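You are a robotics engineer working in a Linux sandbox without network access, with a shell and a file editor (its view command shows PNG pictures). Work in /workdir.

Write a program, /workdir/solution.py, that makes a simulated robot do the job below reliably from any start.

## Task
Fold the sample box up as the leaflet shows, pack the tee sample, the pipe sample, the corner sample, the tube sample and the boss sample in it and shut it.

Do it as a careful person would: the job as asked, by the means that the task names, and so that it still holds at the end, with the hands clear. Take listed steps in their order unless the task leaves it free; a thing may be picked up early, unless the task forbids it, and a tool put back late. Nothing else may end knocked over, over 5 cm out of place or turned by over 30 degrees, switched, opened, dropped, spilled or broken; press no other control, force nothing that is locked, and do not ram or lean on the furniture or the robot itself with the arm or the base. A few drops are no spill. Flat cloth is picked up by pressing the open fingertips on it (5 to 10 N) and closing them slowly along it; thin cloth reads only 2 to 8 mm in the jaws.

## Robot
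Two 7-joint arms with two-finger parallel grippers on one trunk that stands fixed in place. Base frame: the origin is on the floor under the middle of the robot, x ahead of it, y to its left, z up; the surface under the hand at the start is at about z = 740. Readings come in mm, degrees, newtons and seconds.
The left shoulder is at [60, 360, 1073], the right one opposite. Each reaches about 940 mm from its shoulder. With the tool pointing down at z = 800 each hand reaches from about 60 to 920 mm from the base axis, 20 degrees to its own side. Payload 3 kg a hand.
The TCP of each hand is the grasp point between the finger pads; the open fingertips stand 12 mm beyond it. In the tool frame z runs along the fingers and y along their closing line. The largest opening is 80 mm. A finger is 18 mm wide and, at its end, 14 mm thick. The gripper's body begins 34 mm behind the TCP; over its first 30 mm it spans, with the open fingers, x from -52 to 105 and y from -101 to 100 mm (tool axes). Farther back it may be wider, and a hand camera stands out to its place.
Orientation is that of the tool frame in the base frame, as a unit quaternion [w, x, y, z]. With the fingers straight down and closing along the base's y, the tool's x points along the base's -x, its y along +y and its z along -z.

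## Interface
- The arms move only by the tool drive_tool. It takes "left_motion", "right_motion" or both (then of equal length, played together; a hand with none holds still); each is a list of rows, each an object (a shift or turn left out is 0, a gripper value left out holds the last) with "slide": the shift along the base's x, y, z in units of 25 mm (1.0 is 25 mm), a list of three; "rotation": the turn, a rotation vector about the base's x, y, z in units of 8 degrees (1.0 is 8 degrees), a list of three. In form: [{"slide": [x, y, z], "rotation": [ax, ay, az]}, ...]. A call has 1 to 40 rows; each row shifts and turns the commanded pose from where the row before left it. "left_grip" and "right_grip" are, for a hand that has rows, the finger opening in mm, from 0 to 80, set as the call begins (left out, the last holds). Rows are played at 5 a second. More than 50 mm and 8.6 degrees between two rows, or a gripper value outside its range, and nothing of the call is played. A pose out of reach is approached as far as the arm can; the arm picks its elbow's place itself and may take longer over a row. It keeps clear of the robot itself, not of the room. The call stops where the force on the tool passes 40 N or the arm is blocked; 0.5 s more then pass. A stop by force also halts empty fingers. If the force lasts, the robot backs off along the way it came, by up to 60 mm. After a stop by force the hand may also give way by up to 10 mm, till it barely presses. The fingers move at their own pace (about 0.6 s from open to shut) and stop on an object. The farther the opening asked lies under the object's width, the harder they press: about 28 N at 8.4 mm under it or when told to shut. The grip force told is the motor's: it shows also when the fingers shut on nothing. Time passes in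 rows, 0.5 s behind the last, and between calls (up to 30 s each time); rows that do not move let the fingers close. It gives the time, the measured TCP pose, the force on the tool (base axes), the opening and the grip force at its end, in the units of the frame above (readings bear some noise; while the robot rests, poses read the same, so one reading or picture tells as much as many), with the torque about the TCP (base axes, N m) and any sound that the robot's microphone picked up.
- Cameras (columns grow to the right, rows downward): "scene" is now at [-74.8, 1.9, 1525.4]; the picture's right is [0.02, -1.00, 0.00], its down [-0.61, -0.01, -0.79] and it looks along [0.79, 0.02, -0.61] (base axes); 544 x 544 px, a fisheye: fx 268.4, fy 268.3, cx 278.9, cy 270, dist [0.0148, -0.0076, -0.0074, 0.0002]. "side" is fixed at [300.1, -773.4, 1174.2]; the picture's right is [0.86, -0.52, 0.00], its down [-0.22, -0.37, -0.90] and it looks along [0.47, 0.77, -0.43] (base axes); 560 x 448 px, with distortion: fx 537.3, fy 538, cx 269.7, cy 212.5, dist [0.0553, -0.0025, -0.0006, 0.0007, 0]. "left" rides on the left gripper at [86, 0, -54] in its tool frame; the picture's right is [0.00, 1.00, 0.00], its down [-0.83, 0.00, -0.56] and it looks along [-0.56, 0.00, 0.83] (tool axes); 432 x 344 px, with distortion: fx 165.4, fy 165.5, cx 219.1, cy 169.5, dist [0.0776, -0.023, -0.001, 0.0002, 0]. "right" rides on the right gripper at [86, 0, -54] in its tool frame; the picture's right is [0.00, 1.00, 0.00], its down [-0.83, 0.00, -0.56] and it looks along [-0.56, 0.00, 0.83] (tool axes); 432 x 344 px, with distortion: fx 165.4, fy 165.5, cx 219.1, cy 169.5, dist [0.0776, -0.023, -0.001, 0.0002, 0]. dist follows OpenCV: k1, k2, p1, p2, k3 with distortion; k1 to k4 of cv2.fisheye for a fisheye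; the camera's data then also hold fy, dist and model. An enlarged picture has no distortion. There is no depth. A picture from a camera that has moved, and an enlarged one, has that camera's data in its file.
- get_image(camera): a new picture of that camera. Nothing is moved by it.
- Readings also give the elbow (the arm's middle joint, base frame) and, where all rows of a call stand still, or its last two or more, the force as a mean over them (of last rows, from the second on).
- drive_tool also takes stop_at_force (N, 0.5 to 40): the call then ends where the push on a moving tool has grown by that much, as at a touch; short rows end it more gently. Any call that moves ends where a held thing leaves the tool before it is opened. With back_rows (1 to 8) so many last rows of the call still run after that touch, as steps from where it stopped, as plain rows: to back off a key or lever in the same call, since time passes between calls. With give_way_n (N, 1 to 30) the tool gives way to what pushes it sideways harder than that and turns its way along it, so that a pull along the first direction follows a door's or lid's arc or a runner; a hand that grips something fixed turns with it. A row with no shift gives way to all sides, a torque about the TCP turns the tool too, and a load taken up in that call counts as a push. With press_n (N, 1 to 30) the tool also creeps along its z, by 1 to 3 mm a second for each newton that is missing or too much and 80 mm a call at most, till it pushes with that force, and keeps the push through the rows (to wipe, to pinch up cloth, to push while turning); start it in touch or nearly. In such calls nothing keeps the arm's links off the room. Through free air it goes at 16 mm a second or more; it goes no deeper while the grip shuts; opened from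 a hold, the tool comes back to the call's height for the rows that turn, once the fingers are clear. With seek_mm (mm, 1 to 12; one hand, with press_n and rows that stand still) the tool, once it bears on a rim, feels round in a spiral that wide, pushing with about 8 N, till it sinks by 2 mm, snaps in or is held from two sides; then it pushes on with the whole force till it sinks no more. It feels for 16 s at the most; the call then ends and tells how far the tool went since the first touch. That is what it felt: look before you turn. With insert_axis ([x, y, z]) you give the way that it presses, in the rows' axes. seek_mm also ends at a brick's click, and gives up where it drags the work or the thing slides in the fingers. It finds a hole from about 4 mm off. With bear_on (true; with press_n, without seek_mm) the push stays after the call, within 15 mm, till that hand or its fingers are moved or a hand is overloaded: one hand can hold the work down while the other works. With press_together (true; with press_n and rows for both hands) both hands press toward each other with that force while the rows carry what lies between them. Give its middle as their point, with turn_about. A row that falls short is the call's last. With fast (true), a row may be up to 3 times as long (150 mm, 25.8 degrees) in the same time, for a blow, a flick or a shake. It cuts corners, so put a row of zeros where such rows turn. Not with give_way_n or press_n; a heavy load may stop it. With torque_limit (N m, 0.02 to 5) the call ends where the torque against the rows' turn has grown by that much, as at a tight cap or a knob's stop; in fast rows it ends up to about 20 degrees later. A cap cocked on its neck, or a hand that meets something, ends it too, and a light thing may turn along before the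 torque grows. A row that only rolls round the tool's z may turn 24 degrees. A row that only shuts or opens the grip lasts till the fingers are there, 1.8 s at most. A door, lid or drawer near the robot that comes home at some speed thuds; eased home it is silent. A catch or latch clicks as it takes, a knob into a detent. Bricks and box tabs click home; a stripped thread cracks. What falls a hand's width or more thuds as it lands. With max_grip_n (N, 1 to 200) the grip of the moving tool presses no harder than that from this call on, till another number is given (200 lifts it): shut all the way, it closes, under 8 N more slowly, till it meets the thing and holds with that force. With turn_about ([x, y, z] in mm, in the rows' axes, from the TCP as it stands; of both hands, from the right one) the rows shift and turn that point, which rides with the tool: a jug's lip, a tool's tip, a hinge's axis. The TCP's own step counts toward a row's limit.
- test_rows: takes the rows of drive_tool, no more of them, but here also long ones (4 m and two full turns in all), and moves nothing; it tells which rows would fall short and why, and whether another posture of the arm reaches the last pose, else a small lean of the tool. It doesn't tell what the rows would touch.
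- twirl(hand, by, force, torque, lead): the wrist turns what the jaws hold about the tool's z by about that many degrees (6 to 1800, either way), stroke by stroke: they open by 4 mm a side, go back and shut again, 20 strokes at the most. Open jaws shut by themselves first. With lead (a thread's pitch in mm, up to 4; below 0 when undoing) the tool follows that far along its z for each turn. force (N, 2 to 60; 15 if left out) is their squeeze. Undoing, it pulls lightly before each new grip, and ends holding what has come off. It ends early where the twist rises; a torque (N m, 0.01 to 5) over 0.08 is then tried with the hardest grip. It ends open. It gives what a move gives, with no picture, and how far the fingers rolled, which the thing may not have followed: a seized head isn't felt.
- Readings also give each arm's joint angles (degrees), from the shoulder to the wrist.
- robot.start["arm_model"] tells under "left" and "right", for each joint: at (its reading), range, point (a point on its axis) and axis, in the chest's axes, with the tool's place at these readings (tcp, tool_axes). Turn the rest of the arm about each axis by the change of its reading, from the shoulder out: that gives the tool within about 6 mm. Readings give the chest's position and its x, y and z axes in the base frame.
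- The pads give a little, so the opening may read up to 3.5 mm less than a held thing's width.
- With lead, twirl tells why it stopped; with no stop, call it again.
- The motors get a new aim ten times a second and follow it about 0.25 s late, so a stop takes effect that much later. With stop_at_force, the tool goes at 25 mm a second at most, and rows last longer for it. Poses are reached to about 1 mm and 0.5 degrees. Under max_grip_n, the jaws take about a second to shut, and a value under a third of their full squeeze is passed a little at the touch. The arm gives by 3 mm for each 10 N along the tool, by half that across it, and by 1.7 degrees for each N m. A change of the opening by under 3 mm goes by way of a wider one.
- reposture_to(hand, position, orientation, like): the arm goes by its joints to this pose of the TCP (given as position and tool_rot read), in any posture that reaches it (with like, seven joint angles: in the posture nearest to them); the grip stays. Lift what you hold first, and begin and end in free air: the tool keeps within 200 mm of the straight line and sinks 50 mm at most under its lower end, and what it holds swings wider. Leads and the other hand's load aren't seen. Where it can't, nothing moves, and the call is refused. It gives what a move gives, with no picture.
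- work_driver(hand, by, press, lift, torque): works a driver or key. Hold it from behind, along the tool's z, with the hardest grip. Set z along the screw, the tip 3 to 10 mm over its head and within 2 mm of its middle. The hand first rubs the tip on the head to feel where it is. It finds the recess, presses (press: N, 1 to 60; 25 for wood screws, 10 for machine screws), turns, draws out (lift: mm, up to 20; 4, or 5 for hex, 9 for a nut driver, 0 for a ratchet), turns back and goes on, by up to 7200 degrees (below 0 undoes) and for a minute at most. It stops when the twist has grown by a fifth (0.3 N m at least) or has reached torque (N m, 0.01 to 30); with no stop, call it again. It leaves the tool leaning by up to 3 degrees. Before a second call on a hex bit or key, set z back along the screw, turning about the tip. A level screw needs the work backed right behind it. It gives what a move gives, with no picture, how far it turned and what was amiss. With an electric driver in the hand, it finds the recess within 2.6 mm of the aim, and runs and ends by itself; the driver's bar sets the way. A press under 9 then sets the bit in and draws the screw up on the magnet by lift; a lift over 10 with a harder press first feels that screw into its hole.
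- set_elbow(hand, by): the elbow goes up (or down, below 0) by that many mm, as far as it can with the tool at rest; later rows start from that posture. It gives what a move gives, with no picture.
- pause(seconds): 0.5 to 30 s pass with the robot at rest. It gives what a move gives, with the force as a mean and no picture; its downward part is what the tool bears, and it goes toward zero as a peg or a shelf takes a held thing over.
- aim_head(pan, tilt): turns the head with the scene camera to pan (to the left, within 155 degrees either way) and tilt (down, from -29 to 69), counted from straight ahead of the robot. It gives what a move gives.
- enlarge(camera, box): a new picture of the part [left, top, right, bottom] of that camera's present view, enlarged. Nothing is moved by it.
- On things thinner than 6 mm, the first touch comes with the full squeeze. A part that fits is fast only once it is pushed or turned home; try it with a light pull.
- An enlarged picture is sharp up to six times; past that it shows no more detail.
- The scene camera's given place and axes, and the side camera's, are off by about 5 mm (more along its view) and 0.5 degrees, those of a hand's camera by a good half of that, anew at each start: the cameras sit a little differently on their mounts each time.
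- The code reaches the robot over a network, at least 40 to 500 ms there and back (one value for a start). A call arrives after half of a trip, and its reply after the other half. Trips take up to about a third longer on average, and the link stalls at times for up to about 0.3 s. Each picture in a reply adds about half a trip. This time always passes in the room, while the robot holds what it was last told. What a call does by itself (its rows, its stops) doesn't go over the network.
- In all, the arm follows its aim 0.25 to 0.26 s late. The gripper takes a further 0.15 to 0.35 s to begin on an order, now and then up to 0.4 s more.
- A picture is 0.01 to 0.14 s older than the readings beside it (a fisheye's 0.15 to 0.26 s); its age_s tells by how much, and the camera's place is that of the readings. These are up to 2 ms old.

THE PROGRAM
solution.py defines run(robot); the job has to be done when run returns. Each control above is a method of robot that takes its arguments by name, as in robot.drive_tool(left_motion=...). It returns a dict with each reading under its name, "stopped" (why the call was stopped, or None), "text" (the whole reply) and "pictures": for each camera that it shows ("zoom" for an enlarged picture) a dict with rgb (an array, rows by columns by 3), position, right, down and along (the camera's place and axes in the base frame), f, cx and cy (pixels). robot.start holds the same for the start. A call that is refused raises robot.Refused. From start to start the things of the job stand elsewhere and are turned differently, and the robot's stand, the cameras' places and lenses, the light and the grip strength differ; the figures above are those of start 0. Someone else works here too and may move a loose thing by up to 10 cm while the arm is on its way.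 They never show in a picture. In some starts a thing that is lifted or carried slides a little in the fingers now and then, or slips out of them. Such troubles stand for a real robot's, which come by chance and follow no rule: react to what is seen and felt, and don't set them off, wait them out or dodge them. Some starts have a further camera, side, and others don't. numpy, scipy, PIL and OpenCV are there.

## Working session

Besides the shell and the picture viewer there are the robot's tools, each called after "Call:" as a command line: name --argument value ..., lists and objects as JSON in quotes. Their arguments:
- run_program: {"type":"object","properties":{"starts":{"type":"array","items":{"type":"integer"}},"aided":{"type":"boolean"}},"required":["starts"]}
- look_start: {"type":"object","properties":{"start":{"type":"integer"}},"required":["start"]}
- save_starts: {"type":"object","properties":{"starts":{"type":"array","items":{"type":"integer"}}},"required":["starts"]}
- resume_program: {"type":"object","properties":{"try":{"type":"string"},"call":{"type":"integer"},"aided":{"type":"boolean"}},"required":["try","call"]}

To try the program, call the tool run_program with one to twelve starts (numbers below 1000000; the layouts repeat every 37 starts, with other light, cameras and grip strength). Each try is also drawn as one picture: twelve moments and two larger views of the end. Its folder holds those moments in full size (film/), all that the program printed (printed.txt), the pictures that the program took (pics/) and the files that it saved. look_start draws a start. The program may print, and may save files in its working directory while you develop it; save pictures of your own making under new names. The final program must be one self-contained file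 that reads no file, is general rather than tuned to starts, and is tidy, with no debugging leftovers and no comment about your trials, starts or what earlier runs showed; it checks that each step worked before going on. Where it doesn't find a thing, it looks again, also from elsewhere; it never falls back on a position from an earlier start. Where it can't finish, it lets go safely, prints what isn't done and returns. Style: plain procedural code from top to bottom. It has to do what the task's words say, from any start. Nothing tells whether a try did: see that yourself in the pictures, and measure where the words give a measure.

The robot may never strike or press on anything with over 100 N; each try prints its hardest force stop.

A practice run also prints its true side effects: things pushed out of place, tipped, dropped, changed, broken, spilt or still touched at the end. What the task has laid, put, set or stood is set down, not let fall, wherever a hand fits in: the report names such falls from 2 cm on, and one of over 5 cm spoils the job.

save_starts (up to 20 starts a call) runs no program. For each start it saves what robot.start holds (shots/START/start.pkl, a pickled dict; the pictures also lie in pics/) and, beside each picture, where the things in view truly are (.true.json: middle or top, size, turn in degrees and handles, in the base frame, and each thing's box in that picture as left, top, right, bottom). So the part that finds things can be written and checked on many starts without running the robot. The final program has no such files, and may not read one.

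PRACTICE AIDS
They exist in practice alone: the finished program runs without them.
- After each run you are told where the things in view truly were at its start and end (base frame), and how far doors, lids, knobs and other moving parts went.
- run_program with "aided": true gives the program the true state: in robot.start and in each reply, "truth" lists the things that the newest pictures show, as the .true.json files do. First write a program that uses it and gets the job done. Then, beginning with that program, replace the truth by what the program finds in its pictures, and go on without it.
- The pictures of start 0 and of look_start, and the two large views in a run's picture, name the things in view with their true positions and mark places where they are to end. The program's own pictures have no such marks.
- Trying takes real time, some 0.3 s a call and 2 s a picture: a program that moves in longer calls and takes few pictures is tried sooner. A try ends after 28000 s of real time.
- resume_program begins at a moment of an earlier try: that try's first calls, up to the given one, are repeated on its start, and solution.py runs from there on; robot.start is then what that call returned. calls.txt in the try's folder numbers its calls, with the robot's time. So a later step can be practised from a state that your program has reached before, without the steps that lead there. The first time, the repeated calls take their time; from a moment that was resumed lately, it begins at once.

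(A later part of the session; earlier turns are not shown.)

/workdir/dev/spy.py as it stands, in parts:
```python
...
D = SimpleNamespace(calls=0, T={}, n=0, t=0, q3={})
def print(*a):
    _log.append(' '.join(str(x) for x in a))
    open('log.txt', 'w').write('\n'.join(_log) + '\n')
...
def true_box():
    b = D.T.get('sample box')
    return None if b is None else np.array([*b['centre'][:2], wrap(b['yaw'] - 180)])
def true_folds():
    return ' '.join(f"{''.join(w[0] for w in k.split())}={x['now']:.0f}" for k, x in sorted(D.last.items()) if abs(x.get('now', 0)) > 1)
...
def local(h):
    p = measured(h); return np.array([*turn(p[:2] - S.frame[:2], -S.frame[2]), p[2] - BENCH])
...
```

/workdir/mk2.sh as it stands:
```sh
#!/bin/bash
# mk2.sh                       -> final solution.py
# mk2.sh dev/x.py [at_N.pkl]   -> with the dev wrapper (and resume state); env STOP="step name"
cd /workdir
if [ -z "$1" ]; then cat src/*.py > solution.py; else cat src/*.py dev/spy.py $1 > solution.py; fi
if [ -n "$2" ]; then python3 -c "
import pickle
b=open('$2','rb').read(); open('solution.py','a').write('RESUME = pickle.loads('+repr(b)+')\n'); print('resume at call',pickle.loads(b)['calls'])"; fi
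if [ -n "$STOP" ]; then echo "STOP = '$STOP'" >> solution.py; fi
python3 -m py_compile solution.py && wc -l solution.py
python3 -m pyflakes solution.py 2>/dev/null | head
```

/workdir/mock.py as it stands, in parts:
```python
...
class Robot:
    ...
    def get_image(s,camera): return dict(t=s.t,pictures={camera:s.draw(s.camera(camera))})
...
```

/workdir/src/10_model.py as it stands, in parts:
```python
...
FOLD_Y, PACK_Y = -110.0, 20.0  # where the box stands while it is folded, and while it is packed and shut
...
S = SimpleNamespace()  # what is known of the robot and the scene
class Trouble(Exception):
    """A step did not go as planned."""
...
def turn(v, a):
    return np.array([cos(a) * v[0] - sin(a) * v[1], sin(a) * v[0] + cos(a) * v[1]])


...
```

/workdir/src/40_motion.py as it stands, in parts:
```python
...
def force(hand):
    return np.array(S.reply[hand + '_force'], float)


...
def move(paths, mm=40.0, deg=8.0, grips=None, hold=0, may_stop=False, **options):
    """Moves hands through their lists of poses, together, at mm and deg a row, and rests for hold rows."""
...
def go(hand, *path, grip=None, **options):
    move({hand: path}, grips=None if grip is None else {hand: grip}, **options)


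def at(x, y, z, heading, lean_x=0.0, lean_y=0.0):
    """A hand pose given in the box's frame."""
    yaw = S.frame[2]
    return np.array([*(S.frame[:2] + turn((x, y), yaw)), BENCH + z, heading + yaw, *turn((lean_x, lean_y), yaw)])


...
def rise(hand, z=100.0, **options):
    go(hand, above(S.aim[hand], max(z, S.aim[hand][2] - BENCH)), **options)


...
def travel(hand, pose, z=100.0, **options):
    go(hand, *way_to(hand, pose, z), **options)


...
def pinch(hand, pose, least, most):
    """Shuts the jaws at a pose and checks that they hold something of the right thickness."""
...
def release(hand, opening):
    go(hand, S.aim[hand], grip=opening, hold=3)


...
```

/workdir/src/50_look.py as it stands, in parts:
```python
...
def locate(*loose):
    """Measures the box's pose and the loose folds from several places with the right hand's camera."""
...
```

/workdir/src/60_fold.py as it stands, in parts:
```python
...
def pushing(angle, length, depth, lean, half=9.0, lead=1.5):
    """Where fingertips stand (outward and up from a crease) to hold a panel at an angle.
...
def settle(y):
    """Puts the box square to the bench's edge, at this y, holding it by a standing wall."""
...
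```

View /workdir/pics/steps0.png

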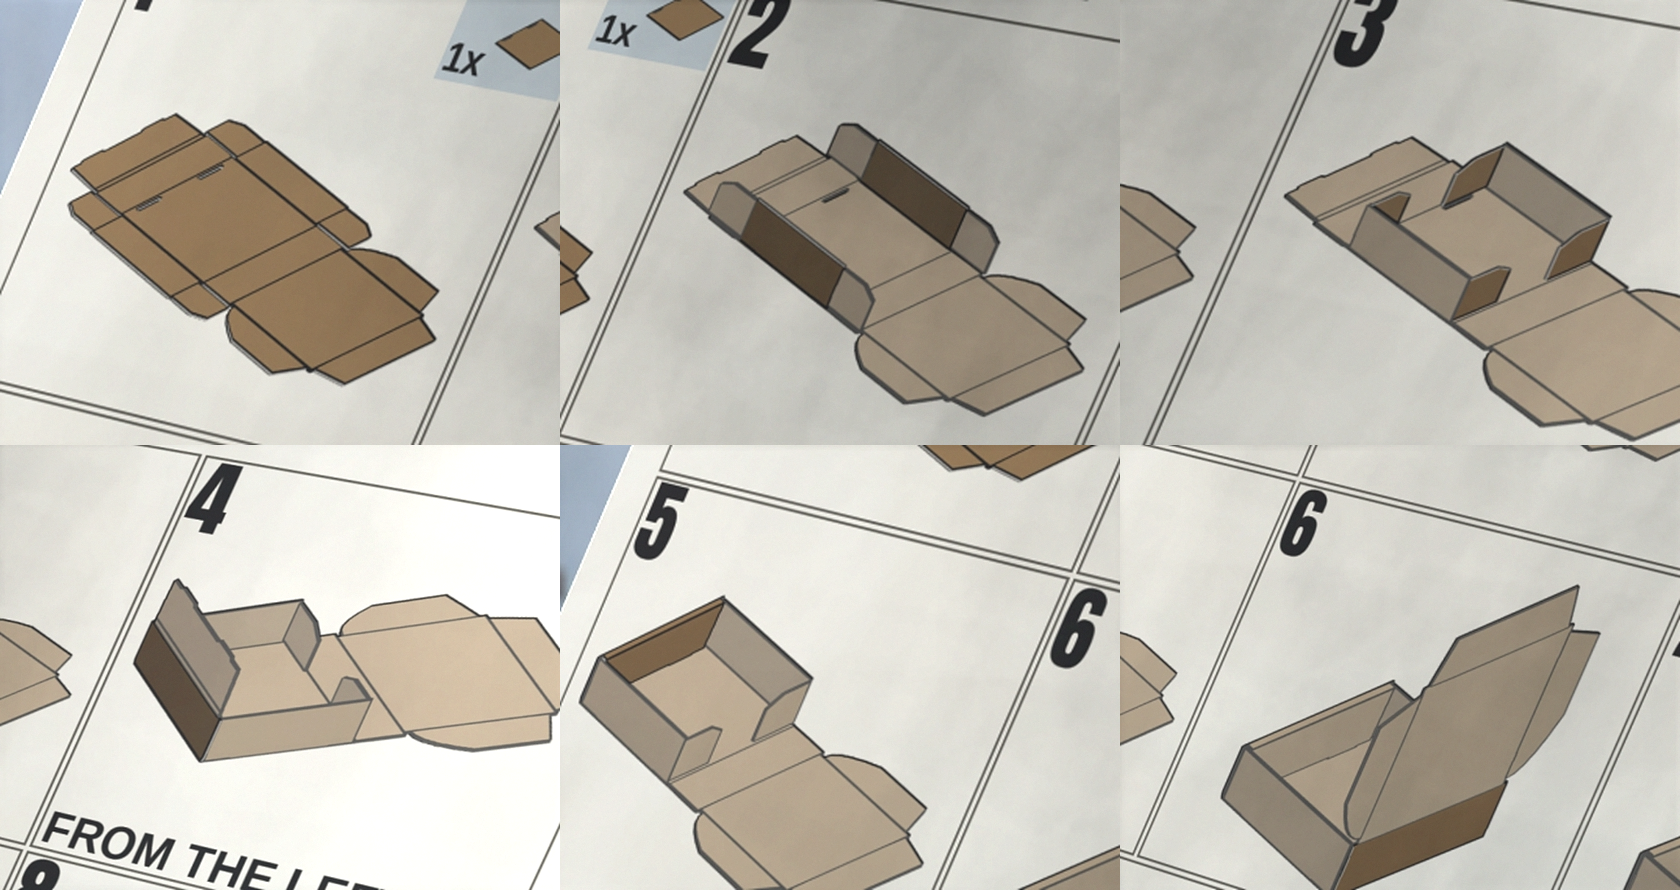

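View /workdir/pics/steps1.png

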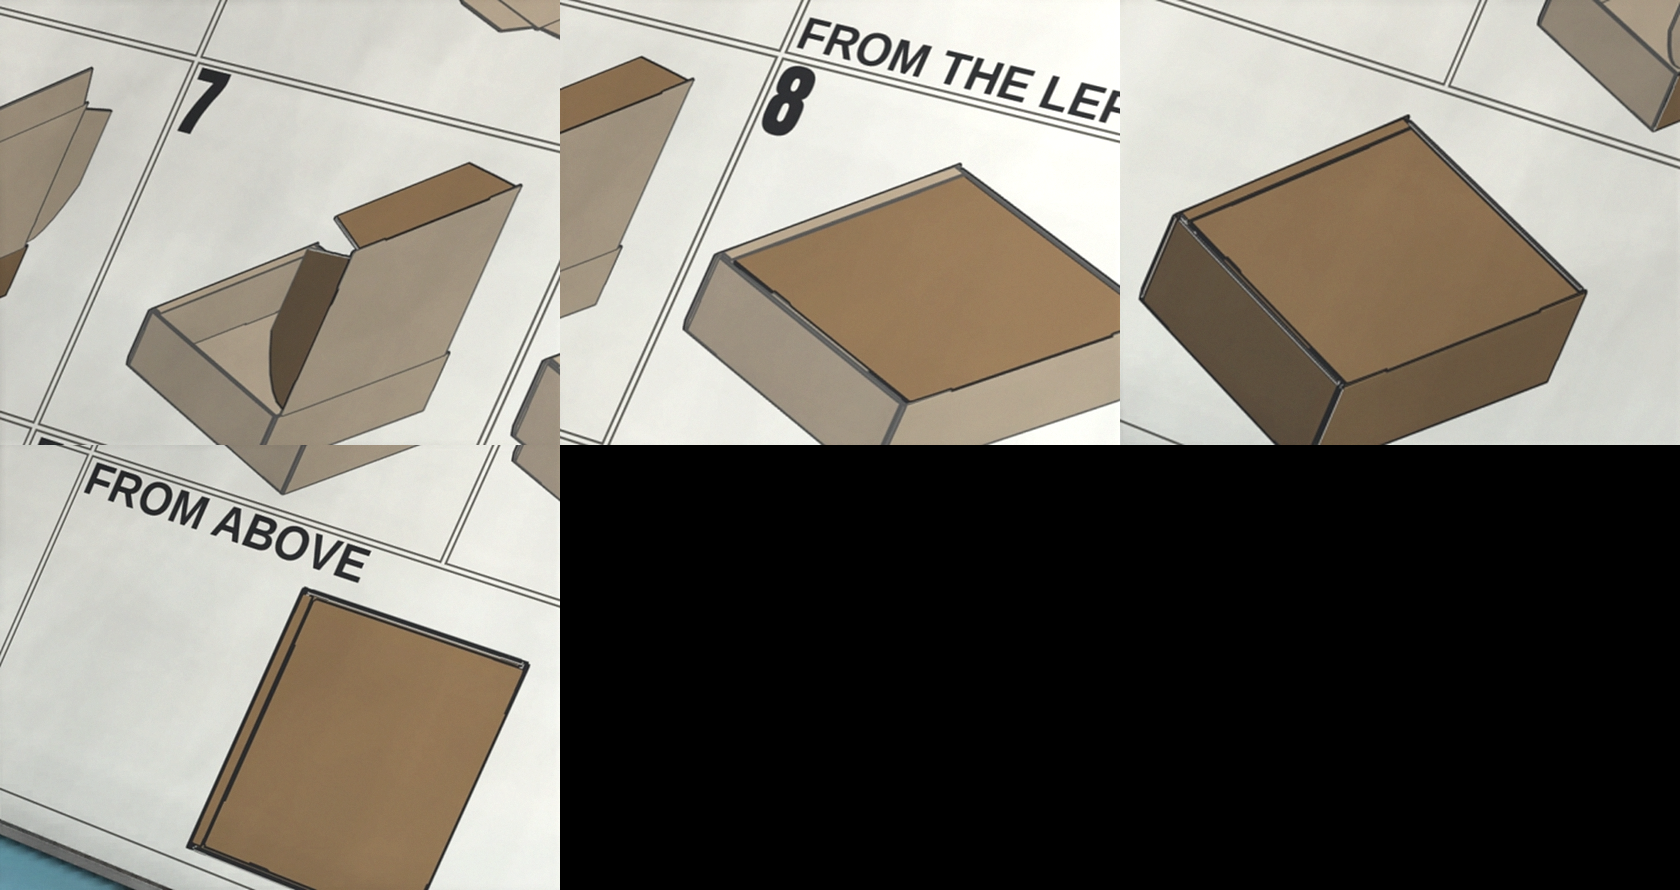

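```bash
cd /workdir && ls dev; for r in 035_start10 036_start10 037_start10 038_start10; do echo "== $r"; grep -n -i -E "bw|back" runs/$r/log.txt | cut -c1-220 | tail -14; done; sed -n 1,200p dev/steps.py | grep -n "def "
```

```text
c1.py
d1.py
d10.py
d11.py
d12.py
d2.py
d3.py
d4.py
d5.py
d6.py
d7.py
d8.py
d9.py
e1.py
e10.py
e11.py
e12.py
e13.py
e2.py
e3.py
e4.py
e5.py
e6.py
e7.py
e8.py
e9.py
edges.py
lib.py
spy.py
steps.py
steps_042.py
x1.py
== 035_start10
32:  [4 under] bw=10 fw=14 iw=7 lbe=90 lfe=91 ls=90 rbe=90 rfe=91 wt=8 box [ 0. -2. 16.] yaw 0 tilt 10
== 036_start10
35:  [4 under] bw=10 fw=14 iw=7 lbe=90 lfe=91 ls=90 rbe=90 rfe=91 wt=8 box [ 1. -3. 15.] yaw 0 tilt 10
== 037_start10
== 038_start10
15:  [3 45] bw=36 lbe=90 llw=90 ls=90 l=8 lf=102 rbe=90 rlw=98 rs=89 box [-1.9  5.   4. ] yaw 0 tilt 1
16:bw=10 lbe=90 llw=90 ls=90 l=-1 lf=102 rbe=90 rlw=98 wt=79 box [-2.  0.] 0
19:  [4 60] bw=52 lbe=90 llw=90 ls=90 l=11 lf=102 rbe=90 rlw=98 rs=89 box [0. 2. 1.] yaw 0 tilt 0
21:  [5 90] bw=83 lbe=90 llw=90 ls=90 l=10 lf=102 rbe=90 rlw=98 rs=89 box [0. 2. 1.] yaw 0 tilt 0
23:  [6 110] bw=90 lbe=90 llw=90 l=19 lf=101 rbe=90 rlw=98 rs=89 wt=79 box [0. 2. 1.] yaw 0 tilt 0
25:  [7 130] bw=90 fw=90 iw=100 llw=90 ls=90 l=39 lf=101 rlw=98 wt=79 box [0. 2. 1.] yaw 0 tilt 0
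1:def low(lx,ly,hd):
5:def hover(h,x,y,hd,lx,ly,grip=0,z0=3):
9:def bear(h,force=24):
17:def press(h,x,y,hd,lx,ly,force=24,grip=0,z0=3):
19:def pushing(th,L,d,beta,w=9,lead=0):
26:def gap(pose,rects):
32:def reach(pose,x,y): return np.linalg.norm(pose[:2]+turn((x,y),pose[2])-(60,360))
33:def setup():
37:def drag(force=12):
42:        def score(w): return min(52,*[gap(p+(q-p)*t,FLAT) for p,q in zip([a]+w,w) for t in np.linspace(.2,1,9)])
48:def work_pose():
58:def hold_base(s):
61:def hook_fold(h,hinge,out,L,hd,a0,d0,end,side=0,holder=None,dwell=25):
64:    def P(u,z,beta): return B(*(hinge+u*o),1.5+z,hd,*(beta*o+side*t))
65:    def A(th,lead=1.5,back=0):
74:def park(h):
77:def friction_lift(hinge,out,L,hd,side):
79:    def Q(u,z): return B(*(hinge+(u+12.5)*o),z+lw,hd,*(side*t))
86:    def A(a): return Q(L*cos(a)+1.5*sin(a)-np.interp(a,[16,44],[k,3]),L*sin(a)-1)
89:def carry(h,G,goal,lift=1):
94:def move_blank(s,goal,y=-55):
100:def twist_ear(h,s,e,end=155,a0=0):
101:    def Q(a,z=34,r=49):
109:def state(update=False):
117:def tilted(p,a,y0=-81.5):
122:def front_wall():
126:    def A(th,tilt=0,lead=1.5,x=50,beta=20,grip=0,d=14):
135:def roll_over():
137:    def A(th,lead=1.5):
139:    def C(ps):
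142:    def D(a):
154:def move_tray(goal):
158:def sides():
164:def ears():
174:def shift():
178:def pack():
193:def to_middle():
195:def flap():
198:def far_wing():
```

```bash
cd /workdir && cat runs/072_start112/log.txt | cut -c1-200; ls runs/072_start112 | grep at_; cat runs/068_start5/trace.txt | tail -22 | cut -c1-200
```

```text
## finding the blank call 1 t=1
   [13] box [ 529. -255.   30.] err [-0.7 -0.2 -0.2] 0.92 
   edge 351.5 {'scene': array([ 2.9, -1.3,  1.2,  0. ,  0. ,  0. ]), 'left': array([0., 0., 0., 0., 0., 0.]), 'right': array([-0.3, -0.7, -0.8, -0.1,  0.3,  0.1])}
## making room call 13 t=28
   [15] reposture_to right [ -20.  -26.  -10.  154.   -6.   51. -115.]
   [17] scan tube[752. -76.]e8 boss[610.  92.]e13 tee[534.  28.]e10 pipe[550. 240.]e8 corner[414.  80.]e8 5
   [20] inspect tube is tube err [-0.2  0.6] 1 tilt 0
   [33] scan tube[728.  26.]e10 boss[610.  92.]e13 tee[534.  28.]e10 pipe[552. 240.]e10 corner[414.  80.]e8 5
   [36] inspect boss is boss err [0.8 1. ] 0 tilt 0
   [48] reposture_to left [ -35.  -25.    5.  154.    3.   51. -122.]
   [50] scan tube[728.  26.]e10 boss[658. -60.]e12 tee[534.  28.]e10 pipe[550. 240.]e8 corner[414.  80.]e8 5
   [53] inspect tee is tee err [0.8 0.9] -0 tilt 0
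   [58] stopped in row 1 (left hand): the held thing left the tool; the commanded pose is now the measured one
making room: stopped in row 1 (left hand): the held thing left the tool; the commanded pose is now the measured one
   [63] scan tube[728.  26.]e10 boss[658. -60.]e12 tee[538.  28.]e10 pipe[550. 240.]e8 corner[414.  80.]e8 5
   [66] inspect pipe is pipe err [-2.5  1.8] -0 tilt 0
   [79] scan tube[728.  26.]e10 boss[658. -60.]e12 pipe[680.  92.]e9 tee[538.  28.]e10 corner[414.  80.]e8 5
   [80] drive_tool left [-72. -27. 126. 139.   7.  34. -69.]
   [82] inspect corner is corner err [1.4 4.1] -0 tilt 0
   [94] reposture_to left [ -20.  -25.  -10.  153.   -6.   52. -115.]
   [96] scan tube[728.  26.]e10 boss[658. -60.]e12 corner[754. 136.]e15 pipe[680.  92.]e9 tee[538.  28.]e10 5
   [99] inspect tee is tee err [0.6 1.1] 0 tilt 0
   [112] scan tube[728.  26.]e10 boss[658. -60.]e12 corner[754. 136.]e15 pipe[680.  94.]e9 tee[660. 166.]e11 5
## folding the first side up call 112 t=227
   [116] box [ 529. -256.   30.] err [-0.7 -0.7 -0.1] 0.91 ns=0/0 fs=0/0
   [126] box [ 453. -203.   31.] err [ 0.1 -0.4  0.4] 0.83 
   [136] box [ 443. -201.   32.] err [-0.3 -0.6  0.7] 0.85 
   [152] box [ 445. -200.   32.] err [-0.3 -1.2  0.6] 0.82 ns=81/82 fs=0/0
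## folding the second side up call 152 t=337
   [156] box [ 444. -200.   32.] err [-0.5 -1.3  0.6] 0.83 ns=81/82 fs=0/0
   [166] box [ 451. -109.   -0.] err [-0.1 -0.1 -0.1] 0.79 
   [188] box [ 451. -110.   -0.] err [-0.3 -1.  -0.4] 0.68 ns=82/82 fs=83/84
## turning the back ears in call 188 t=431
   [192] box [ 450. -110.   -0.] err [-0.5 -1.  -0.5] 0.74 nbe=0/-1 fbe=-10/-8
   [217] box [ 450. -111.   -1.] err [-0.1 -0.7  0.1] 0.76 nbe=90/91 fbe=90/90
## turning the front ears in call 217 t=516
   [224] box [ 450. -111.   -1.] err [-0.3 -0.7  0.1] 0.79 nfe=0/-1 ffe=-10/-8
   [251] box [ 450. -111.   -1.] err [ 0.3 -1.   0. ] 0.85 nfe=90/90 ffe=90/91
## locking the front wall call 251 t=609
   [255] box [ 450. -111.   -1.] err [ 0.3 -1.   0. ] 0.81 
   [270] heard: click, click
   [280] box [ 452. -111.   -1.] err [-0.1 -0.3  0.1] 0.83 
## packing the samples call 280 t=687
   [284] box [ 452. -111.   -1.] err [ 0.1 -0.4  0.1] 0.83 
   [284] packed [] area 0
   [295] box [451.  19.   0.] err [-0.3 -0.5  0.2] 0.82 
   [297] reposture_to left [ -36.  -25.    6.  154.    3.   51. -122.]
   [299] scan tube[728.  26.]e10 boss[658. -60.]e12 corner[754. 136.]e15 pipe[680.  92.]e9 tee[660. 168.]e10 5
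   [302] inspect tee is tee err [0.8 1.2] 0 tilt 0
   [317] box [451.  19.   0.] err [-0.4 -0.6  0.2] 0.83 
   [317] packed ['tee'] area 1484
   [320] scan tube[726.  28.]e8 boss[658. -60.]e12 corner[754. 136.]e15 pipe[680.  94.]e9 4
   [323] inspect pipe is pipe err [-1.2  0.5] -0 tilt 0
   [338] box [451.  19.   0.] err [-0.3 -0.9  0.1] 0.84 
   [338] packed ['tee', 'pipe'] area 3466
   [340] reposture_to left [ -22.  -25.   -8.  154.   -4.   52. -117.]
   [342] scan tube[728.  26.]e10 boss[658. -60.]e12 corner[754. 136.]e15 3
   [348] inspect corner is corner err [-1.2  1. ] 0 tilt 0
   [363] box [450.  19.   0.] err [-0.5 -0.6  0.2] 0.83 
   [363] packed ['tee', 'pipe', 'corner'] area 4777
   [366] scan tube[728.  26.]e10 boss[658. -60.]e12 2
   [369] inspect boss is boss err [1.  0.5] 0 tilt 0
   [374] stopped in row 2 (left hand): the held thing left the tool; the commanded pose is now the measured one
packing the samples: stopped in row 2 (left hand): the held thing left the tool; the commanded pose is now the measured one
   [379] reposture_to left [  4.  12.  -3. 131.   1.  37. -90.]
   [383] box [451.  19.   0.] err [-0.1 -0.7  0.1] 0.84 
   [383] packed ['tee', 'pipe', 'corner'] area 4853
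   [386] scan tube[728.  26.]e10 boss[658. -60.]e11 2
   [389] inspect tube is tube err [-0.6  1.5] 0 tilt 0
   [404] box [451.  19.   0.] err [-0.4 -0.7  0.2] 0.82 
   [404] packed ['tee', 'pipe', 'corner', 'tube'] area 6846
   [406] reposture_to left [ -36.  -26.    6.  154.    3.   52. -123.]
   [408] scan boss[658. -60.]e11 1
   [411] inspect boss is boss err [1.5 1. ] 0 tilt 0
   [426] box [451.  19.   0.] err [-0.3 -1.   0.1] 0.83 
   [426] packed ['tee', 'pipe', 'corner', 'tube', 'boss'] area 8545
## creasing the flap call 426 t=1004
   [430] box [451.  19.   0.] err [-0.4 -0.7  0.2] 0.84 f=0/0
   [451] box [451.  20.   0.] err [-0.1  0.7  0.2] 0.77 f=54/54
## creasing the far wing call 451 t=1068
   [455] box [451.  19.   0.] err [-0.3  0.4  0.2] 0.81 fw=0/0
   [478] box [451.  19.   0.] err [-0.2 -0.2  0.3] 0.79 fw=97/96
## creasing the near wing call 478 t=1143
   [482] box [451.  19.   0.] err [-0.4 -0.3  0.4] 0.79 nw=5/0
   [497] box [451.  19.   0.] err [-0.5 -0.2  0.4] 0.75 nw=90/93
## shutting the lid call 497 t=1201
   [497] shut False ns=88 fs=90 nbe=90 fbe=90 nfe=90 ffe=90 f=90 r=79 i=100 f=54 fw=97 nw=90 || fw=90 iw=98 lbe=90 lfe=90 ls=90 rbe=90 rfe=90 rs=89 wt=82
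   [523] shut True ns=88 fs=90 nbe=90 fbe=90 nfe=90 ffe=90 f=90 r=79 i=100 f=54 fw=97 nw=90 b=88 l=90 || 
The box is folded, packed and shut.
t=1280
at_0001.pkl
at_0013.pkl
at_0112.pkl
at_0152.pkl
at_0188.pkl
at_0217.pkl
at_0251.pkl
at_0280.pkl
at_0426.pkl
at_0451.pkl
at_0478.pkl
at_0497.pklcat: runs/068_start5/trace.txt: No such file or directory
```

```bash
cd /workdir && cp -r src old/src_073
ls src; cat ed.py; cat mock.py | head -60
cat dev/d11.py > dev/d13.py; cat >> dev/d13.py <<'E'
def note(label):
    S.robot.get_image(camera='side' if 'side' in S.robot.start['pictures'] else 'scene')
    t = true_box(); b = D.last.get('sample box', {})
    print(f'[{D.calls}] {label}', ' '.join(f'{h[0]}{local(h).round()} F{force(h).round(1)}' for h in S.aim), '|',
          ' '.join(w for w in true_folds().split() if w.split('=')[0] in ('bw', 'l', 'lf', 'fw')), 'box', '' if t is None else (t - S.frame).round(), b.get('tilt'))
def experiment():
    def holding(tilt):
        y, z = turn((-4.5, 22), -tilt)
        return at(0, 83 + y, z, 180, 0, tilt)
    def raising(angle, tilt=0.0, lead=1.5):
        y, z = turn((-164.5, 1.5), -tilt)
        u, up = pushing(angle, 246, np.interp(angle, [20, 60], [26, 16]), 32, 9, lead)
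        return at(0, 83 + y - u, z + up, 270, 0, -32)
    settle(PACK_Y)
    travel('right', at(0, -380, 130, 270, 0, -32), grip=0)
    travel('left', holding(0), grip=30)
    pinch('left', holding(0), 6, 13)
    go('left', *[holding(t) for t in (5, 10, 15)], mm=4, deg=2.5, hold=2); note('tipped')
    go('right', raising(11, 15, -20), hold=1)
    go('right', raising(11, 15, 0), raising(15, 15), raising(20, 15), mm=8, hold=1); note('under')
    tilts = (12, 9, 6, 3, 0)
    move({'left': [holding(t) for t in tilts], 'right': [raising(40 - t * 4 / 3, t) for t in tilts]}, mm=12, hold=1); note('40')
    go('right', *[raising(a) for a in range(45, 91, 5)], mm=22, hold=1); note('90')
    go('right', raising(95), mm=10, hold=1); note('95')
    go('right', raising(100), mm=10, hold=5); note('100')
    go('right', *[raising(a, 0, 0) for a in range(95, 34, -5)], raising(35, 0, -25), mm=22, hold=1); note('free')
    rise('right', 230); note('risen')
    travel('right', at(0, -231, 200, 270), 230, hold=1)
    go('right', at(0, -231, 100, 270), mm=15, hold=1); note('z100')
    go('right', at(0, -231, 50, 270), mm=15, hold=1); note('z50')
    go('right', at(0, -231, 6, 270), mm=10, hold=1); note('z6')
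    go('right', at(0, -231, 130, 270), mm=15, hold=3); note('let up')
    go('right', at(0, -231, 20, 270), at(0, -170, 8, 270), at(0, -170, 4, 270), mm=10, hold=25); note('flat')
    go('right', at(0, -231, 20, 270), at(0, -231, 130, 270), mm=15, hold=3); note('let up')
    for tilt in (8, 16, 24):
        go('right', at(0, -290, 130, 270), at(0, -290, 8, 270), mm=15)
        go('left', *[holding(t) for t in range(4, tilt + 1, 4)], mm=4, deg=2.5, hold=10); note(f'over {tilt}')
        go('left', *[holding(t) for t in range(tilt - 4, -1, -4)], mm=4, deg=2.5, hold=1)
        go('right', at(0, -290, 130, 270), mm=15, hold=3); note('let up')
    release('left', 30); rise('left'); note('end')
_until2 = until
def until(done, act, what, tries=4):
    if what == 'packing the samples':
        vars(S).update(RESUME['state']); D.calls += RESUME['calls']
        locate(); experiment(); raise Trouble('dev stop')
E
./mk2.sh dev/d13.py runs/072_start112/at_0280.pkl; sed -n 278,283p runs/072_start112/calls.txt | cut -c1-150
```

```text
10_model.py
20_vision.py
30_samples.py
40_motion.py
50_look.py
60_fold.py
70_pack.py
90_main.py
def sub(f,a,b,n=1):
    f=f if '/' in f else __import__('glob').glob(f'/workdir/src/{f}*')[0]
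    s=open(f).read(); assert s.count(a)>=1,(f,a); assert n==0 or s.count(a)==n,(f,a,s.count(a)); open(f,'w').write(s.replace(a,b))
"""Kinematic mock: runs solution.py offline, only to catch Python errors."""
import sys,os,pickle,runpy,numpy as np,cv2,time
from scipy.spatial.transform import Rotation as R
os.makedirs('/tmp/mock',exist_ok=True); os.chdir('/tmp/mock')
G={}; exec(open('/workdir/solution.py').read(),G)
st=pickle.load(open('/workdir/shots/17/start.pkl','rb')); L=pickle.load(open('/workdir/layouts.pkl','rb'))[17]
W=dict(box=np.array([*L['box'],L['yaw']-180.]),folds={},held=None)
SAM={k:np.array([*p,20.]) for k,p in zip(('tee','pipe','corner','tube','boss'),L['samples'])}
SIZE=dict(tee=(25,19,(200,190,40)),pipe=(23,23,None),corner=(25,17,(60,90,220)),tube=(27,18,(40,170,60)),boss=(20,20,None))
WID=dict(tee=4.8,pipe=41,corner=4,tube=30,boss=17)
class Robot:
    class Refused(Exception): pass
    def __init__(s):
        s.start=st; s.t=0; s.p={h:np.array(st[h+'_position']) for h in('left','right')}; s.R={h:R.from_quat([0,1,0,0]) for h in s.p}; s.w={h:80. for h in s.p}
    def reply(s,text=''):
        r=dict(t=s.t,text=text,stopped=None)
        for h in s.p:
            x,y,z,w=s.R[h].as_quat()
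            r.update({h+'_position':s.p[h].tolist(),h+'_tool_rot':[w,x,y,z],h+'_force':[0,0,30.*(s.p[h][2]<759.5)],h+'_gripper_width':s.w[h],h+'_joint angles':[0,0,40*(int(s.t)%7==0),90,0,50,0],h+'_finger_force':0,h+'_wrist_torque':[0,0,0]})
        return r
    def aim_head(s,**k): return s.reply()
    def pause(s,**k): return s.reply()
    def reposture_to(s,**k): return s.reply()
    def drive_tool(s,**k):
        for h in s.p:
            if h+'_grip' in k:
                s.w[h]=k[h+'_grip']; assert 0<=s.w[h]<=80
                if h=='left' and s.w[h]>0: W['held']=None
                if s.w[h]==0 and s.p[h][2]<800:
                    near=[n for n in SAM if np.linalg.norm(SAM[n][:2]-s.p[h][:2])<22]
                    s.w[h]=WID[near[0]] if near and h=='left' else 9 if h=='left' and W['folds'].get('inner') else 2.5
                    if near and h=='left': W['held']=near[0]
            rows=k.get(h+'_motion',[]); assert len(rows)<=40
            for r in rows:
                assert np.linalg.norm(r['slide'])<=2 and np.linalg.norm(r['rotation'])<=8.6/8,r
                s.p[h]=s.p[h]+25*np.array(r['slide']); s.R[h]=R.from_rotvec(8*np.array(r['rotation']),degrees=True)*s.R[h]
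        if W['held']: SAM[W['held']][:2]=s.p['left'][:2]
        s.t+=1
        return s.reply('heard: click, click' if k.get('max_grip_n') else '')
    def camera(s,c):
        pic={k:v for k,v in st['pictures'][c].items()}
        if c!='scene':
            A=s.R[c].as_matrix(); pic.update(position=s.p[c]+A@[86,0,-54],right=A@[0,1,0],down=A@[-.829,0,-.559],along=A@[-.559,0,.829])
        return pic
    def draw(s,pic):
        im=np.zeros(pic['rgb'].shape,np.uint8)+100
        def poly(P,col):
            P=np.array(P,float); P=P[(P-pic['position'])@pic['along']>20]
            if len(P)>2: cv2.fillConvexPoly(im,cv2.convexHull((G['project'](pic,P)*8).astype(np.int32)),col,cv2.LINE_8,3)
        for x in np.arange(L['edge'],1200,50):
            for y in range(-800,550,50): poly([(x+a,y+b,740) for a in(0,50) for b in(0,50)],(70,120,125))
        for r in G['shape'](W['box'],W['folds']): poly(r.reshape(-1,3),(170,130,85))
        if not W['folds'].get('lid'):
          for n,p in SAM.items():
            a,b,col=SIZE[n]; f=lambda u,v:(*(p[:2]+G['turn']((u,v),p[2])),745)
            poly([f(a*np.cos(t),a*np.sin(t)) for t in np.arange(0,6.3,.3)] if n=='pipe' else [f(u,v) for u in(-a,a) for v in(-b,b)],(105,105,110))
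            if col: poly([f(u,v) for u in(8,17) for v in(-13,-4)],col)
        return dict(pic,rgb=im)
    def get_image(s,camera): return dict(t=s.t,pictures={camera:s.draw(s.camera(camera))})
    def enlarge(s,camera,box):
resume at call 280
1369 solution.py
278 683.9 s get_image
279 686.9 s drive_tool
280 687.1 s get_image
281 690.5 s drive_tool
282 690.8 s get_image
283 693.7 s drive_tool
```

Call:
resume_program --try "072_start112" --call 280 --aided true

```text
start 112: the program ran to its end; ended at 726 s after 24 calls; force stops 0; side effects: none; picture: runs/075_start112/film.png
truly, at the start (base frame, mm): sample box middle [530.0, -255.0, 741.0], turned -150.0 degrees; tee sample middle [543.0, 31.0, 755.0], turned 95.0 degrees; sample box inside top [531.0, -256.0, 743.0], turned -150.0 degrees; pipe sample middle [542.0, 239.0, 755.0], turned -90.0 degrees; corner sample middle [421.0, 83.0, 755.0], turned 9.0 degrees; tube sample middle [744.0, -72.0, 755.0], turned -19.0 degrees; boss sample middle [622.0, 95.0, 754.0], turned 119.0 degrees; sample box back wall middle [583.0, -348.0, 741.0], turned to -0.0 degrees (shut 90.0, open 0.0); sample box right back ear middle [481.0, -406.0, 741.0], turned to 0.0 degrees (shut 90.0, open 0.0); sample box right side middle [428.0, -313.0, 741.0], turned to 0.0 degrees (shut 90.0, open 0.0); sample box left back ear middle [684.0, -290.0, 741.0], turned to 0.0 degrees (shut 90.0, open 0.0); sample box lid middle [634.0, -437.0, 741.0], turned to 0.0 degrees (shut 90.0, open 0.0); sample box left side middle [631.0, -197.0, 741.0], turned to 0.0 degrees (shut 90.0, open 0.0); sample box front wall middle [476.0, -162.0, 741.0], turned to -0.0 degrees (shut 90.0, open 0.0); sample box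 right lid wing middle [543.0, -492.0, 741.0], turned to 0.0 degrees (shut 90.0, open 0.0); sample box left lid wing middle [728.0, -387.0, 741.0], turned to 0.0 degrees (shut 90.0, open 0.0)
truly, at the end (base frame, mm): sample box middle [472.0, -211.0, 742.0], turned -149.0 degrees; tee sample middle [668.0, 173.0, 755.0], turned 90.0 degrees; sample box inside top [473.0, -212.0, 743.0], turned -149.0 degrees; pipe sample middle [671.0, 92.0, 755.0], turned -90.0 degrees; corner sample middle [768.0, 139.0, 755.0], turned 90.0 degrees; tube sample middle [718.0, 30.0, 755.0], turned -13.0 degrees; boss sample middle [669.0, -59.0, 754.0], turned 180.0 degrees; sample box right lid wing middle [490.0, -448.0, 742.0], turned to 0.0 degrees (shut 90.0, open 0.0); sample box right back ear middle [426.0, -362.0, 742.0], turned to 0.2 degrees (shut 90.0, open 0.0); sample box lid middle [579.0, -390.0, 742.0], turned to -0.1 degrees (shut 90.0, open 0.0); sample box lid flap middle [629.0, -474.0, 742.0], turned to -0.0 degrees (shut 90.0, open 0.0); sample box right side middle [372.0, -271.0, 742.0], turned to 0.2 degrees (shut 90.0, open 0.0); sample box back wall middle [527.0, -303.0, 742.0], turned to 0.0 degrees (shut 90.0, open 0.0); sample box left lid wing middle [673.0, -338.0, 742.0], turned to 0.0 degrees (shut 90.0, open 0.0)
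truly, parts that move: sample box back wall turns from 90 (shut) to 0 (open) degrees: -0 at the start, -0 to 0.1 on the way, 0 at the end; sample box right back ear turns from 90 (shut) to 0 (open) degrees: 0 at the start, 0 to 0.2 on the way, 0.2 at the end; sample box right side turns from 90 (shut) to 0 (open) degrees: 0 at the start, 0 to 0.2 on the way, 0.2 at the end; sample box left back ear turns from 90 (shut) to 0 (open) degrees: 0 at the start, 0 to 0.2 on the way, 0.1 at the end; sample box lid turns from 90 (shut) to 0 (open) degrees: 0 at the start, -0.1 to 0 on the way, -0.1 at the end; sample box left side turns from 90 (shut) to 0 (open) degrees: 0 at the start, 0 to 0.1 on the way, 0.1 at the end; sample box front wall turns from 90 (shut) to 0 (open) degrees: -0 at the start, -0.1 to 0.1 on the way, 0 at the end; sample box right lid wing turns from 90 (shut) to 0 (open) degrees: 0 at the start, 0 to 0 on the way, 0 at the end
```

```bash
cd /workdir; cat runs/075_start112/log.txt | cut -c1-220; wc -l runs/075_start112/calls.txt; diff <(head -280 runs/075_start112/calls.txt) <(head -280 runs/072_start112/calls.txt) | head
```

```text
   [286] reposture_to left [ -35.  -25.    5.  154.    3.   51. -122.]
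   !! locate [299]: Trouble the box does not look as it should
Not done: the box does not look as it should, and the steps after it.
t=725
304 runs/075_start112/calls.txt
3,280c3,280
< 3 6.6 s get_image
< 4 12.4 s drive_tool
< 5 12.6 s get_image
< 6 15.1 s drive_tool
< 7 15.4 s get_image
< 8 18.6 s drive_tool
< 9 18.7 s get_image
< 10 21.6 s drive_tool
< 11 21.9 s get_image
```

```bash
cd /workdir && python3 - <<'E'
s=open('dev/d13.py').read()
s=s.replace("""        vars(S).update(RESUME['state']); D.calls += RESUME['calls']
        locate(); experiment(); raise Trouble('dev stop')
""","""        experiment(); raise Trouble('dev stop')
    _until2(done, act, what, tries)
""")
open('dev/d13.py','w').write(s)
E
./mk2.sh dev/d13.py; for r in runs/072_start1*; do echo $r $(grep -E "## packing" $r/log.txt) $(grep -E "^   edge" $r/log.txt | cut -c1-14) $(ls $r/pics | grep -c side); done
```

```text
1368 solution.py
runs/072_start101 ## packing the samples call 272 t=627 edge 502.5 2
runs/072_start112 ## packing the samples call 280 t=687 edge 351.5 2
runs/072_start113 ## packing the samples call 253 t=626 edge 400.5 2
runs/072_start114 ## packing the samples call 258 t=616 edge 400.5 2
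runs/072_start115 ## packing the samples call 269 t=680 edge 401.5 2
runs/072_start116 ## packing the samples call 247 t=570 edge 400.5 2
runs/072_start117 ## packing the samples call 256 t=646 edge 402.5 2
runs/072_start118 ## packing the samples call 261 t=648 edge 499.5 2
runs/072_start119 ## packing the samples call 238 t=534 edge 449.5 2
runs/072_start120 ## packing the samples call 234 t=613 edge 401.5 2
runs/072_start121 ## packing the samples call 242 t=610 edge 350.5 2
runs/072_start122 ## packing the samples call 253 t=569 edge 501.5 2
```

Call:
run_program --starts '[119,121,122]' --aided true

```text
start 119: the program ran to its end; ended at 681 s after 318 calls; force stops 0; side effects: none; picture: runs/076_start119/film.png
truly, at the start (base frame, mm): sample box middle [617.0, -108.0, 741.0], turned -152.0 degrees; tee sample middle [569.0, 293.0, 755.0], turned 105.0 degrees; sample box inside top [617.0, -110.0, 743.0], turned -152.0 degrees; pipe sample middle [870.0, 105.0, 755.0], turned 86.0 degrees; corner sample middle [801.0, 279.0, 755.0], turned 107.0 degrees; tube sample middle [731.0, 193.0, 755.0], turned 90.0 degrees; boss sample middle [598.0, 130.0, 754.0], turned -25.0 degrees; sample box right side middle [513.0, -163.0, 741.0], turned to 0.0 degrees (shut 90.0, open 0.0); sample box right front ear middle [463.0, -68.0, 741.0], turned to -0.0 degrees (shut 90.0, open 0.0); sample box front wall middle [567.0, -13.0, 741.0], turned to -0.0 degrees (shut 90.0, open 0.0); sample box right back ear middle [563.0, -257.0, 741.0], turned to 0.0 degrees (shut 90.0, open 0.0); sample box back wall middle [667.0, -203.0, 741.0], turned to -0.0 degrees (shut 90.0, open 0.0); sample box wall top middle [553.0, 12.0, 741.0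], turned to -0.0 degrees (shut 90.0, open 0.0); sample box inner wall middle [540.0, 37.0, 741.0], turned to -0.0 degrees (shut 90.0, open 0.0); sample box left side middle [720.0, -54.0, 741.0], turned to 0.0 degrees (shut 90.0, open 0.0); sample box left front ear middle [670.0, 41.0, 741.0], turned to -0.0 degrees (shut 90.0, open 0.0)
truly, at the end (base frame, mm): sample box middle [550.0, 21.0, 741.0], turned 180.0 degrees; tee sample middle [569.0, 293.0, 755.0], turned 105.0 degrees; sample box inside top [550.0, 19.0, 743.0], turned 180.0 degrees; pipe sample middle [699.0, 293.0, 755.0], turned 97.0 degrees; corner sample middle [801.0, 279.0, 755.0], turned 107.0 degrees; tube sample middle [496.0, 269.0, 755.0], turned 90.0 degrees; boss sample middle [768.0, 146.0, 754.0], turned -1.0 degrees; sample box wall top middle [550.0, 99.0, 793.0], turned to 80.4 degrees (shut 90.0, open 0.0); sample box inner wall middle [550.0, 95.0, 769.0], turned to 98.6 degrees (shut 90.0, open 0.0); sample box front wall middle [550.0, 102.0, 767.0], turned to 89.5 degrees (shut 90.0, open 0.0); sample box left front ear middle [612.0, 98.0, 767.0], turned to 89.6 degrees (shut 90.0, open 0.0); sample box right front ear middle [488.0, 100.0, 768.0], turned to 89.6 degrees (shut 90.0, open 0.0); sample box lid flap middle [547.0, -286.0, 742.0], turned to 1.4 degrees (shut 90.0, open 0.0); sample box left side middle [641.0, 20.0, 767.0], turned to 90.2 degrees (shut 90.0, open 0.0); sample box right side middle [458.0, 21.0, 767.0], turned to 88.8 degrees (shut 90.0, open 0.0); sample box lid middle [548.0, -189.0, 742.0], turned to -0.0 degrees (shut 90.0, open 0.0)
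truly, parts that move: sample box right side turns from 90 (shut) to 0 (open) degrees: 0 at the start, 0 to 141.3 on the way, 88.8 at the end; sample box right front ear turns from 90 (shut) to 0 (open) degrees: -0 at the start, -14 to 155.2 on the way, 89.6 at the end; sample box front wall turns from 90 (shut) to 0 (open) degrees: -0 at the start, -1 to 90.9 on the way, 89.5 at the end; sample box right back ear turns from 90 (shut) to 0 (open) degrees: 0 at the start, -14 to 155 on the way, 90 at the end; sample box back wall turns from 90 (shut) to 0 (open) degrees: -0 at the start, -1.2 to 7.8 on the way, 2.4 at the end; sample box wall top turns from 90 (shut) to 0 (open) degrees: -0 at the start, -0.2 to 95.9 on the way, 80.4 at the end; sample box inner wall turns from 90 (shut) to 0 (open) degrees: -0 at the start, -0 to 108.9 on the way, 98.6 at the end; sample box left side turns from 90 (shut) to 0 (open) degrees: 0 at the start, 0 to 142.6 on the way, 90.2 at the end

start 121: the program ran to its end; ended at 760 s after 315 calls; force stops 0; side effects: none; picture: runs/076_start121/film.png
truly, at the start (base frame, mm): sample box middle [580.0, -180.0, 741.0], turned -178.0 degrees; tee sample middle [473.0, 99.0, 755.0], turned 21.0 degrees; sample box inside top [580.0, -182.0, 743.0], turned -178.0 degrees; pipe sample middle [426.0, 270.0, 755.0], turned 73.0 degrees; corner sample middle [703.0, 52.0, 755.0], turned 73.0 degrees; tube sample middle [616.0, 116.0, 755.0], turned -82.0 degrees; boss sample middle [539.0, 154.0, 754.0], turned 12.0 degrees; sample box right side middle [463.0, -185.0, 741.0], turned to 0.0 degrees (shut 90.0, open 0.0); sample box right back ear middle [468.0, -292.0, 741.0], turned to 0.0 degrees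 (shut 90.0, open 0.0); sample box back wall middle [584.0, -288.0, 741.0], turned to -0.0 degrees (shut 90.0, open 0.0); sample box right front ear middle [458.0, -78.0, 741.0], turned to -0.0 degrees (shut 90.0, open 0.0); sample box front wall middle [575.0, -73.0, 741.0], turned to -0.0 degrees (shut 90.0, open 0.0); sample box right lid wing middle [482.0, -397.0, 741.0], turned to 0.0 degrees (shut 90.0, open 0.0); sample box wall top middle [574.0, -44.0, 741.0], turned to -0.0 degrees (shut 90.0, open 0.0); sample box lid middle [589.0, -390.0, 741.0], turned to 0.0 degrees (shut 90.0, open 0.0); sample box inner wall middle [573.0, -16.0, 741.0], turned to -0.0 degrees (shut 90.0, open 0.0)
truly, at the end (base frame, mm): sample box middle [453.0, 21.0, 741.0], turned -180.0 degrees; tee sample middle [553.0, 269.0, 755.0], turned 90.0 degrees; sample box inside top [453.0, 19.0, 743.0], turned -180.0 degrees; pipe sample middle [426.0, 270.0, 755.0], turned 73.0 degrees; corner sample middle [717.0, 134.0, 755.0], turned 90.0 degrees; tube sample middle [668.0, 203.0, 755.0], turned -90.0 degrees; boss sample middle [780.0, 190.0, 754.0], turned 0.0 degrees; sample box wall top middle [452.0, 99.0, 793.0], turned to 82.1 degrees (shut 90.0, open 0.0); sample box inner wall middle [452.0, 95.0, 768.0], turned to 97.1 degrees (shut 90.0, open 0.0); sample box front wall middle [452.0, 103.0, 767.0], turned to 89.5 degrees (shut 90.0, open 0.0); sample box right front ear middle [389.0, 99.0, 768.0], turned to 89.6 degrees (shut 90.0, open 0.0); sample box left front ear middle [514.0, 100.0, 767.0], turned to 89.6 degrees (shut 90.0, open 0.0); sample box lid flap middle [455.0, -286.0, 742.0], turned to 1.4 degrees (shut 90.0, open 0.0); sample box right side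 middle [361.0, 20.0, 767.0], turned to 88.9 degrees (shut 90.0, open 0.0); sample box left side middle [544.0, 21.0, 767.0], turned to 90.2 degrees (shut 90.0, open 0.0); sample box lid middle [454.0, -189.0, 741.0], turned to -0.0 degrees (shut 90.0, open 0.0)
truly, parts that move: sample box right side turns from 90 (shut) to 0 (open) degrees: 0 at the start, 0 to 142.8 on the way, 88.9 at the end; sample box right back ear turns from 90 (shut) to 0 (open) degrees: 0 at the start, -18.3 to 155.7 on the way, 90.7 at the end; sample box back wall turns from 90 (shut) to 0 (open) degrees: -0 at the start, -1.5 to 8.1 on the way, 0.9 at the end; sample box right front ear turns from 90 (shut) to 0 (open) degrees: -0 at the start, -18.3 to 155.1 on the way, 89.6 at the end; sample box front wall turns from 90 (shut) to 0 (open) degrees: -0 at the start, -1.7 to 90.8 on the way, 89.5 at the end; sample box right lid wing turns from 90 (shut) to 0 (open) degrees: 0 at the start, 0 to 0.2 on the way, 0.1 at the end; sample box wall top turns from 90 (shut) to 0 (open) degrees: -0 at the start, -0.1 to 96.6 on the way, 82.1 at the end; sample box lid turns from 90 (shut) to 0 (open) degrees: 0 at the start, -4 to 14.7 on the way, -0 at the end

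start 122: the program ran to its end; ended at 701 s after 326 calls; force stops 0; side effects: none; picture: runs/076_start122/film.png
truly, at the start (base frame, mm): sample box middle [663.0, -128.0, 741.0], turned -169.0 degrees; tee sample middle [593.0, 220.0, 755.0], turned 122.0 degrees; sample box inside top [663.0, -129.0, 743.0], turned -169.0 degrees; pipe sample middle [604.0, 100.0, 755.0], turned 138.0 degrees; corner sample middle [726.0, 157.0, 755.0], turned -55.0 degrees; tube sample middle [789.0, 94.0, 755.0], turned 98.0 degrees; boss sample middle [590.0, 329.0, 754.0], turned 9.0 degrees; sample box right side middle [548.0, -150.0, 741.0], turned to 0.0 degrees (shut 90.0, open 0.0); sample box back wall middle [683.0, -233.0, 741.0], turned to -0.0 degrees (shut 90.0, open 0.0); sample box right back ear middle [568.0, -255.0, 741.0], turned to 0.0 degrees (shut 90.0, open 0.0); sample box front wall middle [643.0, -22.0, 741.0], turned to -0.0 degrees (shut 90.0, open 0.0); sample box right front ear middle [528.0, -44.0, 741.0], turned to -0.0 degrees (shut 90.0, open 0.0); sample box left side middle [778.0, -106.0, 741.0], turned to 0.0 degrees (shut 90.0, open 0.0); sample box lid middle [702.0, -333.0, 741.0], turned to 0.0 degrees (shut 90.0, open 0.0); sample box right lid wing middle [598.0, -357.0, 741.0], turned to 0.0 degrees (shut 90.0, open 0.0); sample box wall top middle [637.0, 6.0, 741.0], turned to -0.0 degrees (shut 90.0, open 0.0)
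truly, at the end (base frame, mm): sample box middle [601.0, 22.0, 742.0], turned 179.0 degrees; tee sample middle [676.0, 363.0, 755.0], turned 90.0 degrees; sample box inside top [601.0, 20.0, 743.0], turned 179.0 degrees; pipe sample middle [770.0, 271.0, 755.0], turned 128.0 degrees; corner sample middle [549.0, 399.0, 755.0], turned -90.0 degrees; tube sample middle [667.0, 274.0, 755.0], turned 98.0 degrees; boss sample middle [590.0, 329.0, 754.0], turned 9.0 degrees; sample box wall top middle [602.0, 100.0, 793.0], turned to 81.6 degrees (shut 90.0, open 0.0); sample box inner wall middle [602.0, 97.0, 768.0], turned to 97.5 degrees (shut 90.0, open 0.0); sample box front wall middle [602.0, 104.0, 767.0], turned to 89.5 degrees (shut 90.0, open 0.0); sample box right front ear middle [539.0, 101.0, 768.0], turned to 89.6 degrees (shut 90.0, open 0.0); sample box left front ear middle [664.0, 100.0, 767.0], turned to 89.6 degrees (shut 90.0, open 0.0); sample box lid flap middle [597.0, -285.0, 745.0], turned to 1.4 degrees (shut 90.0, open 0.0); sample box right side middle [509.0, 23.0, 767.0], turned to 88.8 degrees (shut 90.0, open 0.0); sample box left side middle [692.0, 21.0, 767.0], turned to 90.5 degrees (shut 90.0, open 0.0); sample box lid middle [598.0, -187.0, 743.0], turned to 0.9 degrees (shut 90.0, open 0.0)
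truly, parts that move: sample box right side turns from 90 (shut) to 0 (open) degrees: 0 at the start, 0 to 143.8 on the way, 88.8 at the end; sample box back wall turns from 90 (shut) to 0 (open) degrees: -0 at the start, -0.6 to 9.2 on the way, 1.6 at the end; sample box right back ear turns from 90 (shut) to 0 (open) degrees: 0 at the start, -20.9 to 155.5 on the way, 90.4 at the end; sample box front wall turns from 90 (shut) to 0 (open) degrees: -0 at the start, -0 to 90.7 on the way, 89.5 at the end; sample box right front ear turns from 90 (shut) to 0 (open) degrees: -0 at the start, -20.9 to 155 on the way, 89.6 at the end; sample box left side turns from 90 (shut) to 0 (open) degrees: 0 at the start, 0 to 142.5 on the way, 90.5 at the end; sample box lid turns from 90 (shut) to 0 (open) degrees: 0 at the start, -2.9 to 14.8 on the way, 0.9 at the end; sample box right lid wing turns from 90 (shut) to 0 (open) degrees: 0 at the start, 0 to 0.1 on the way, 0.1 at the end
```

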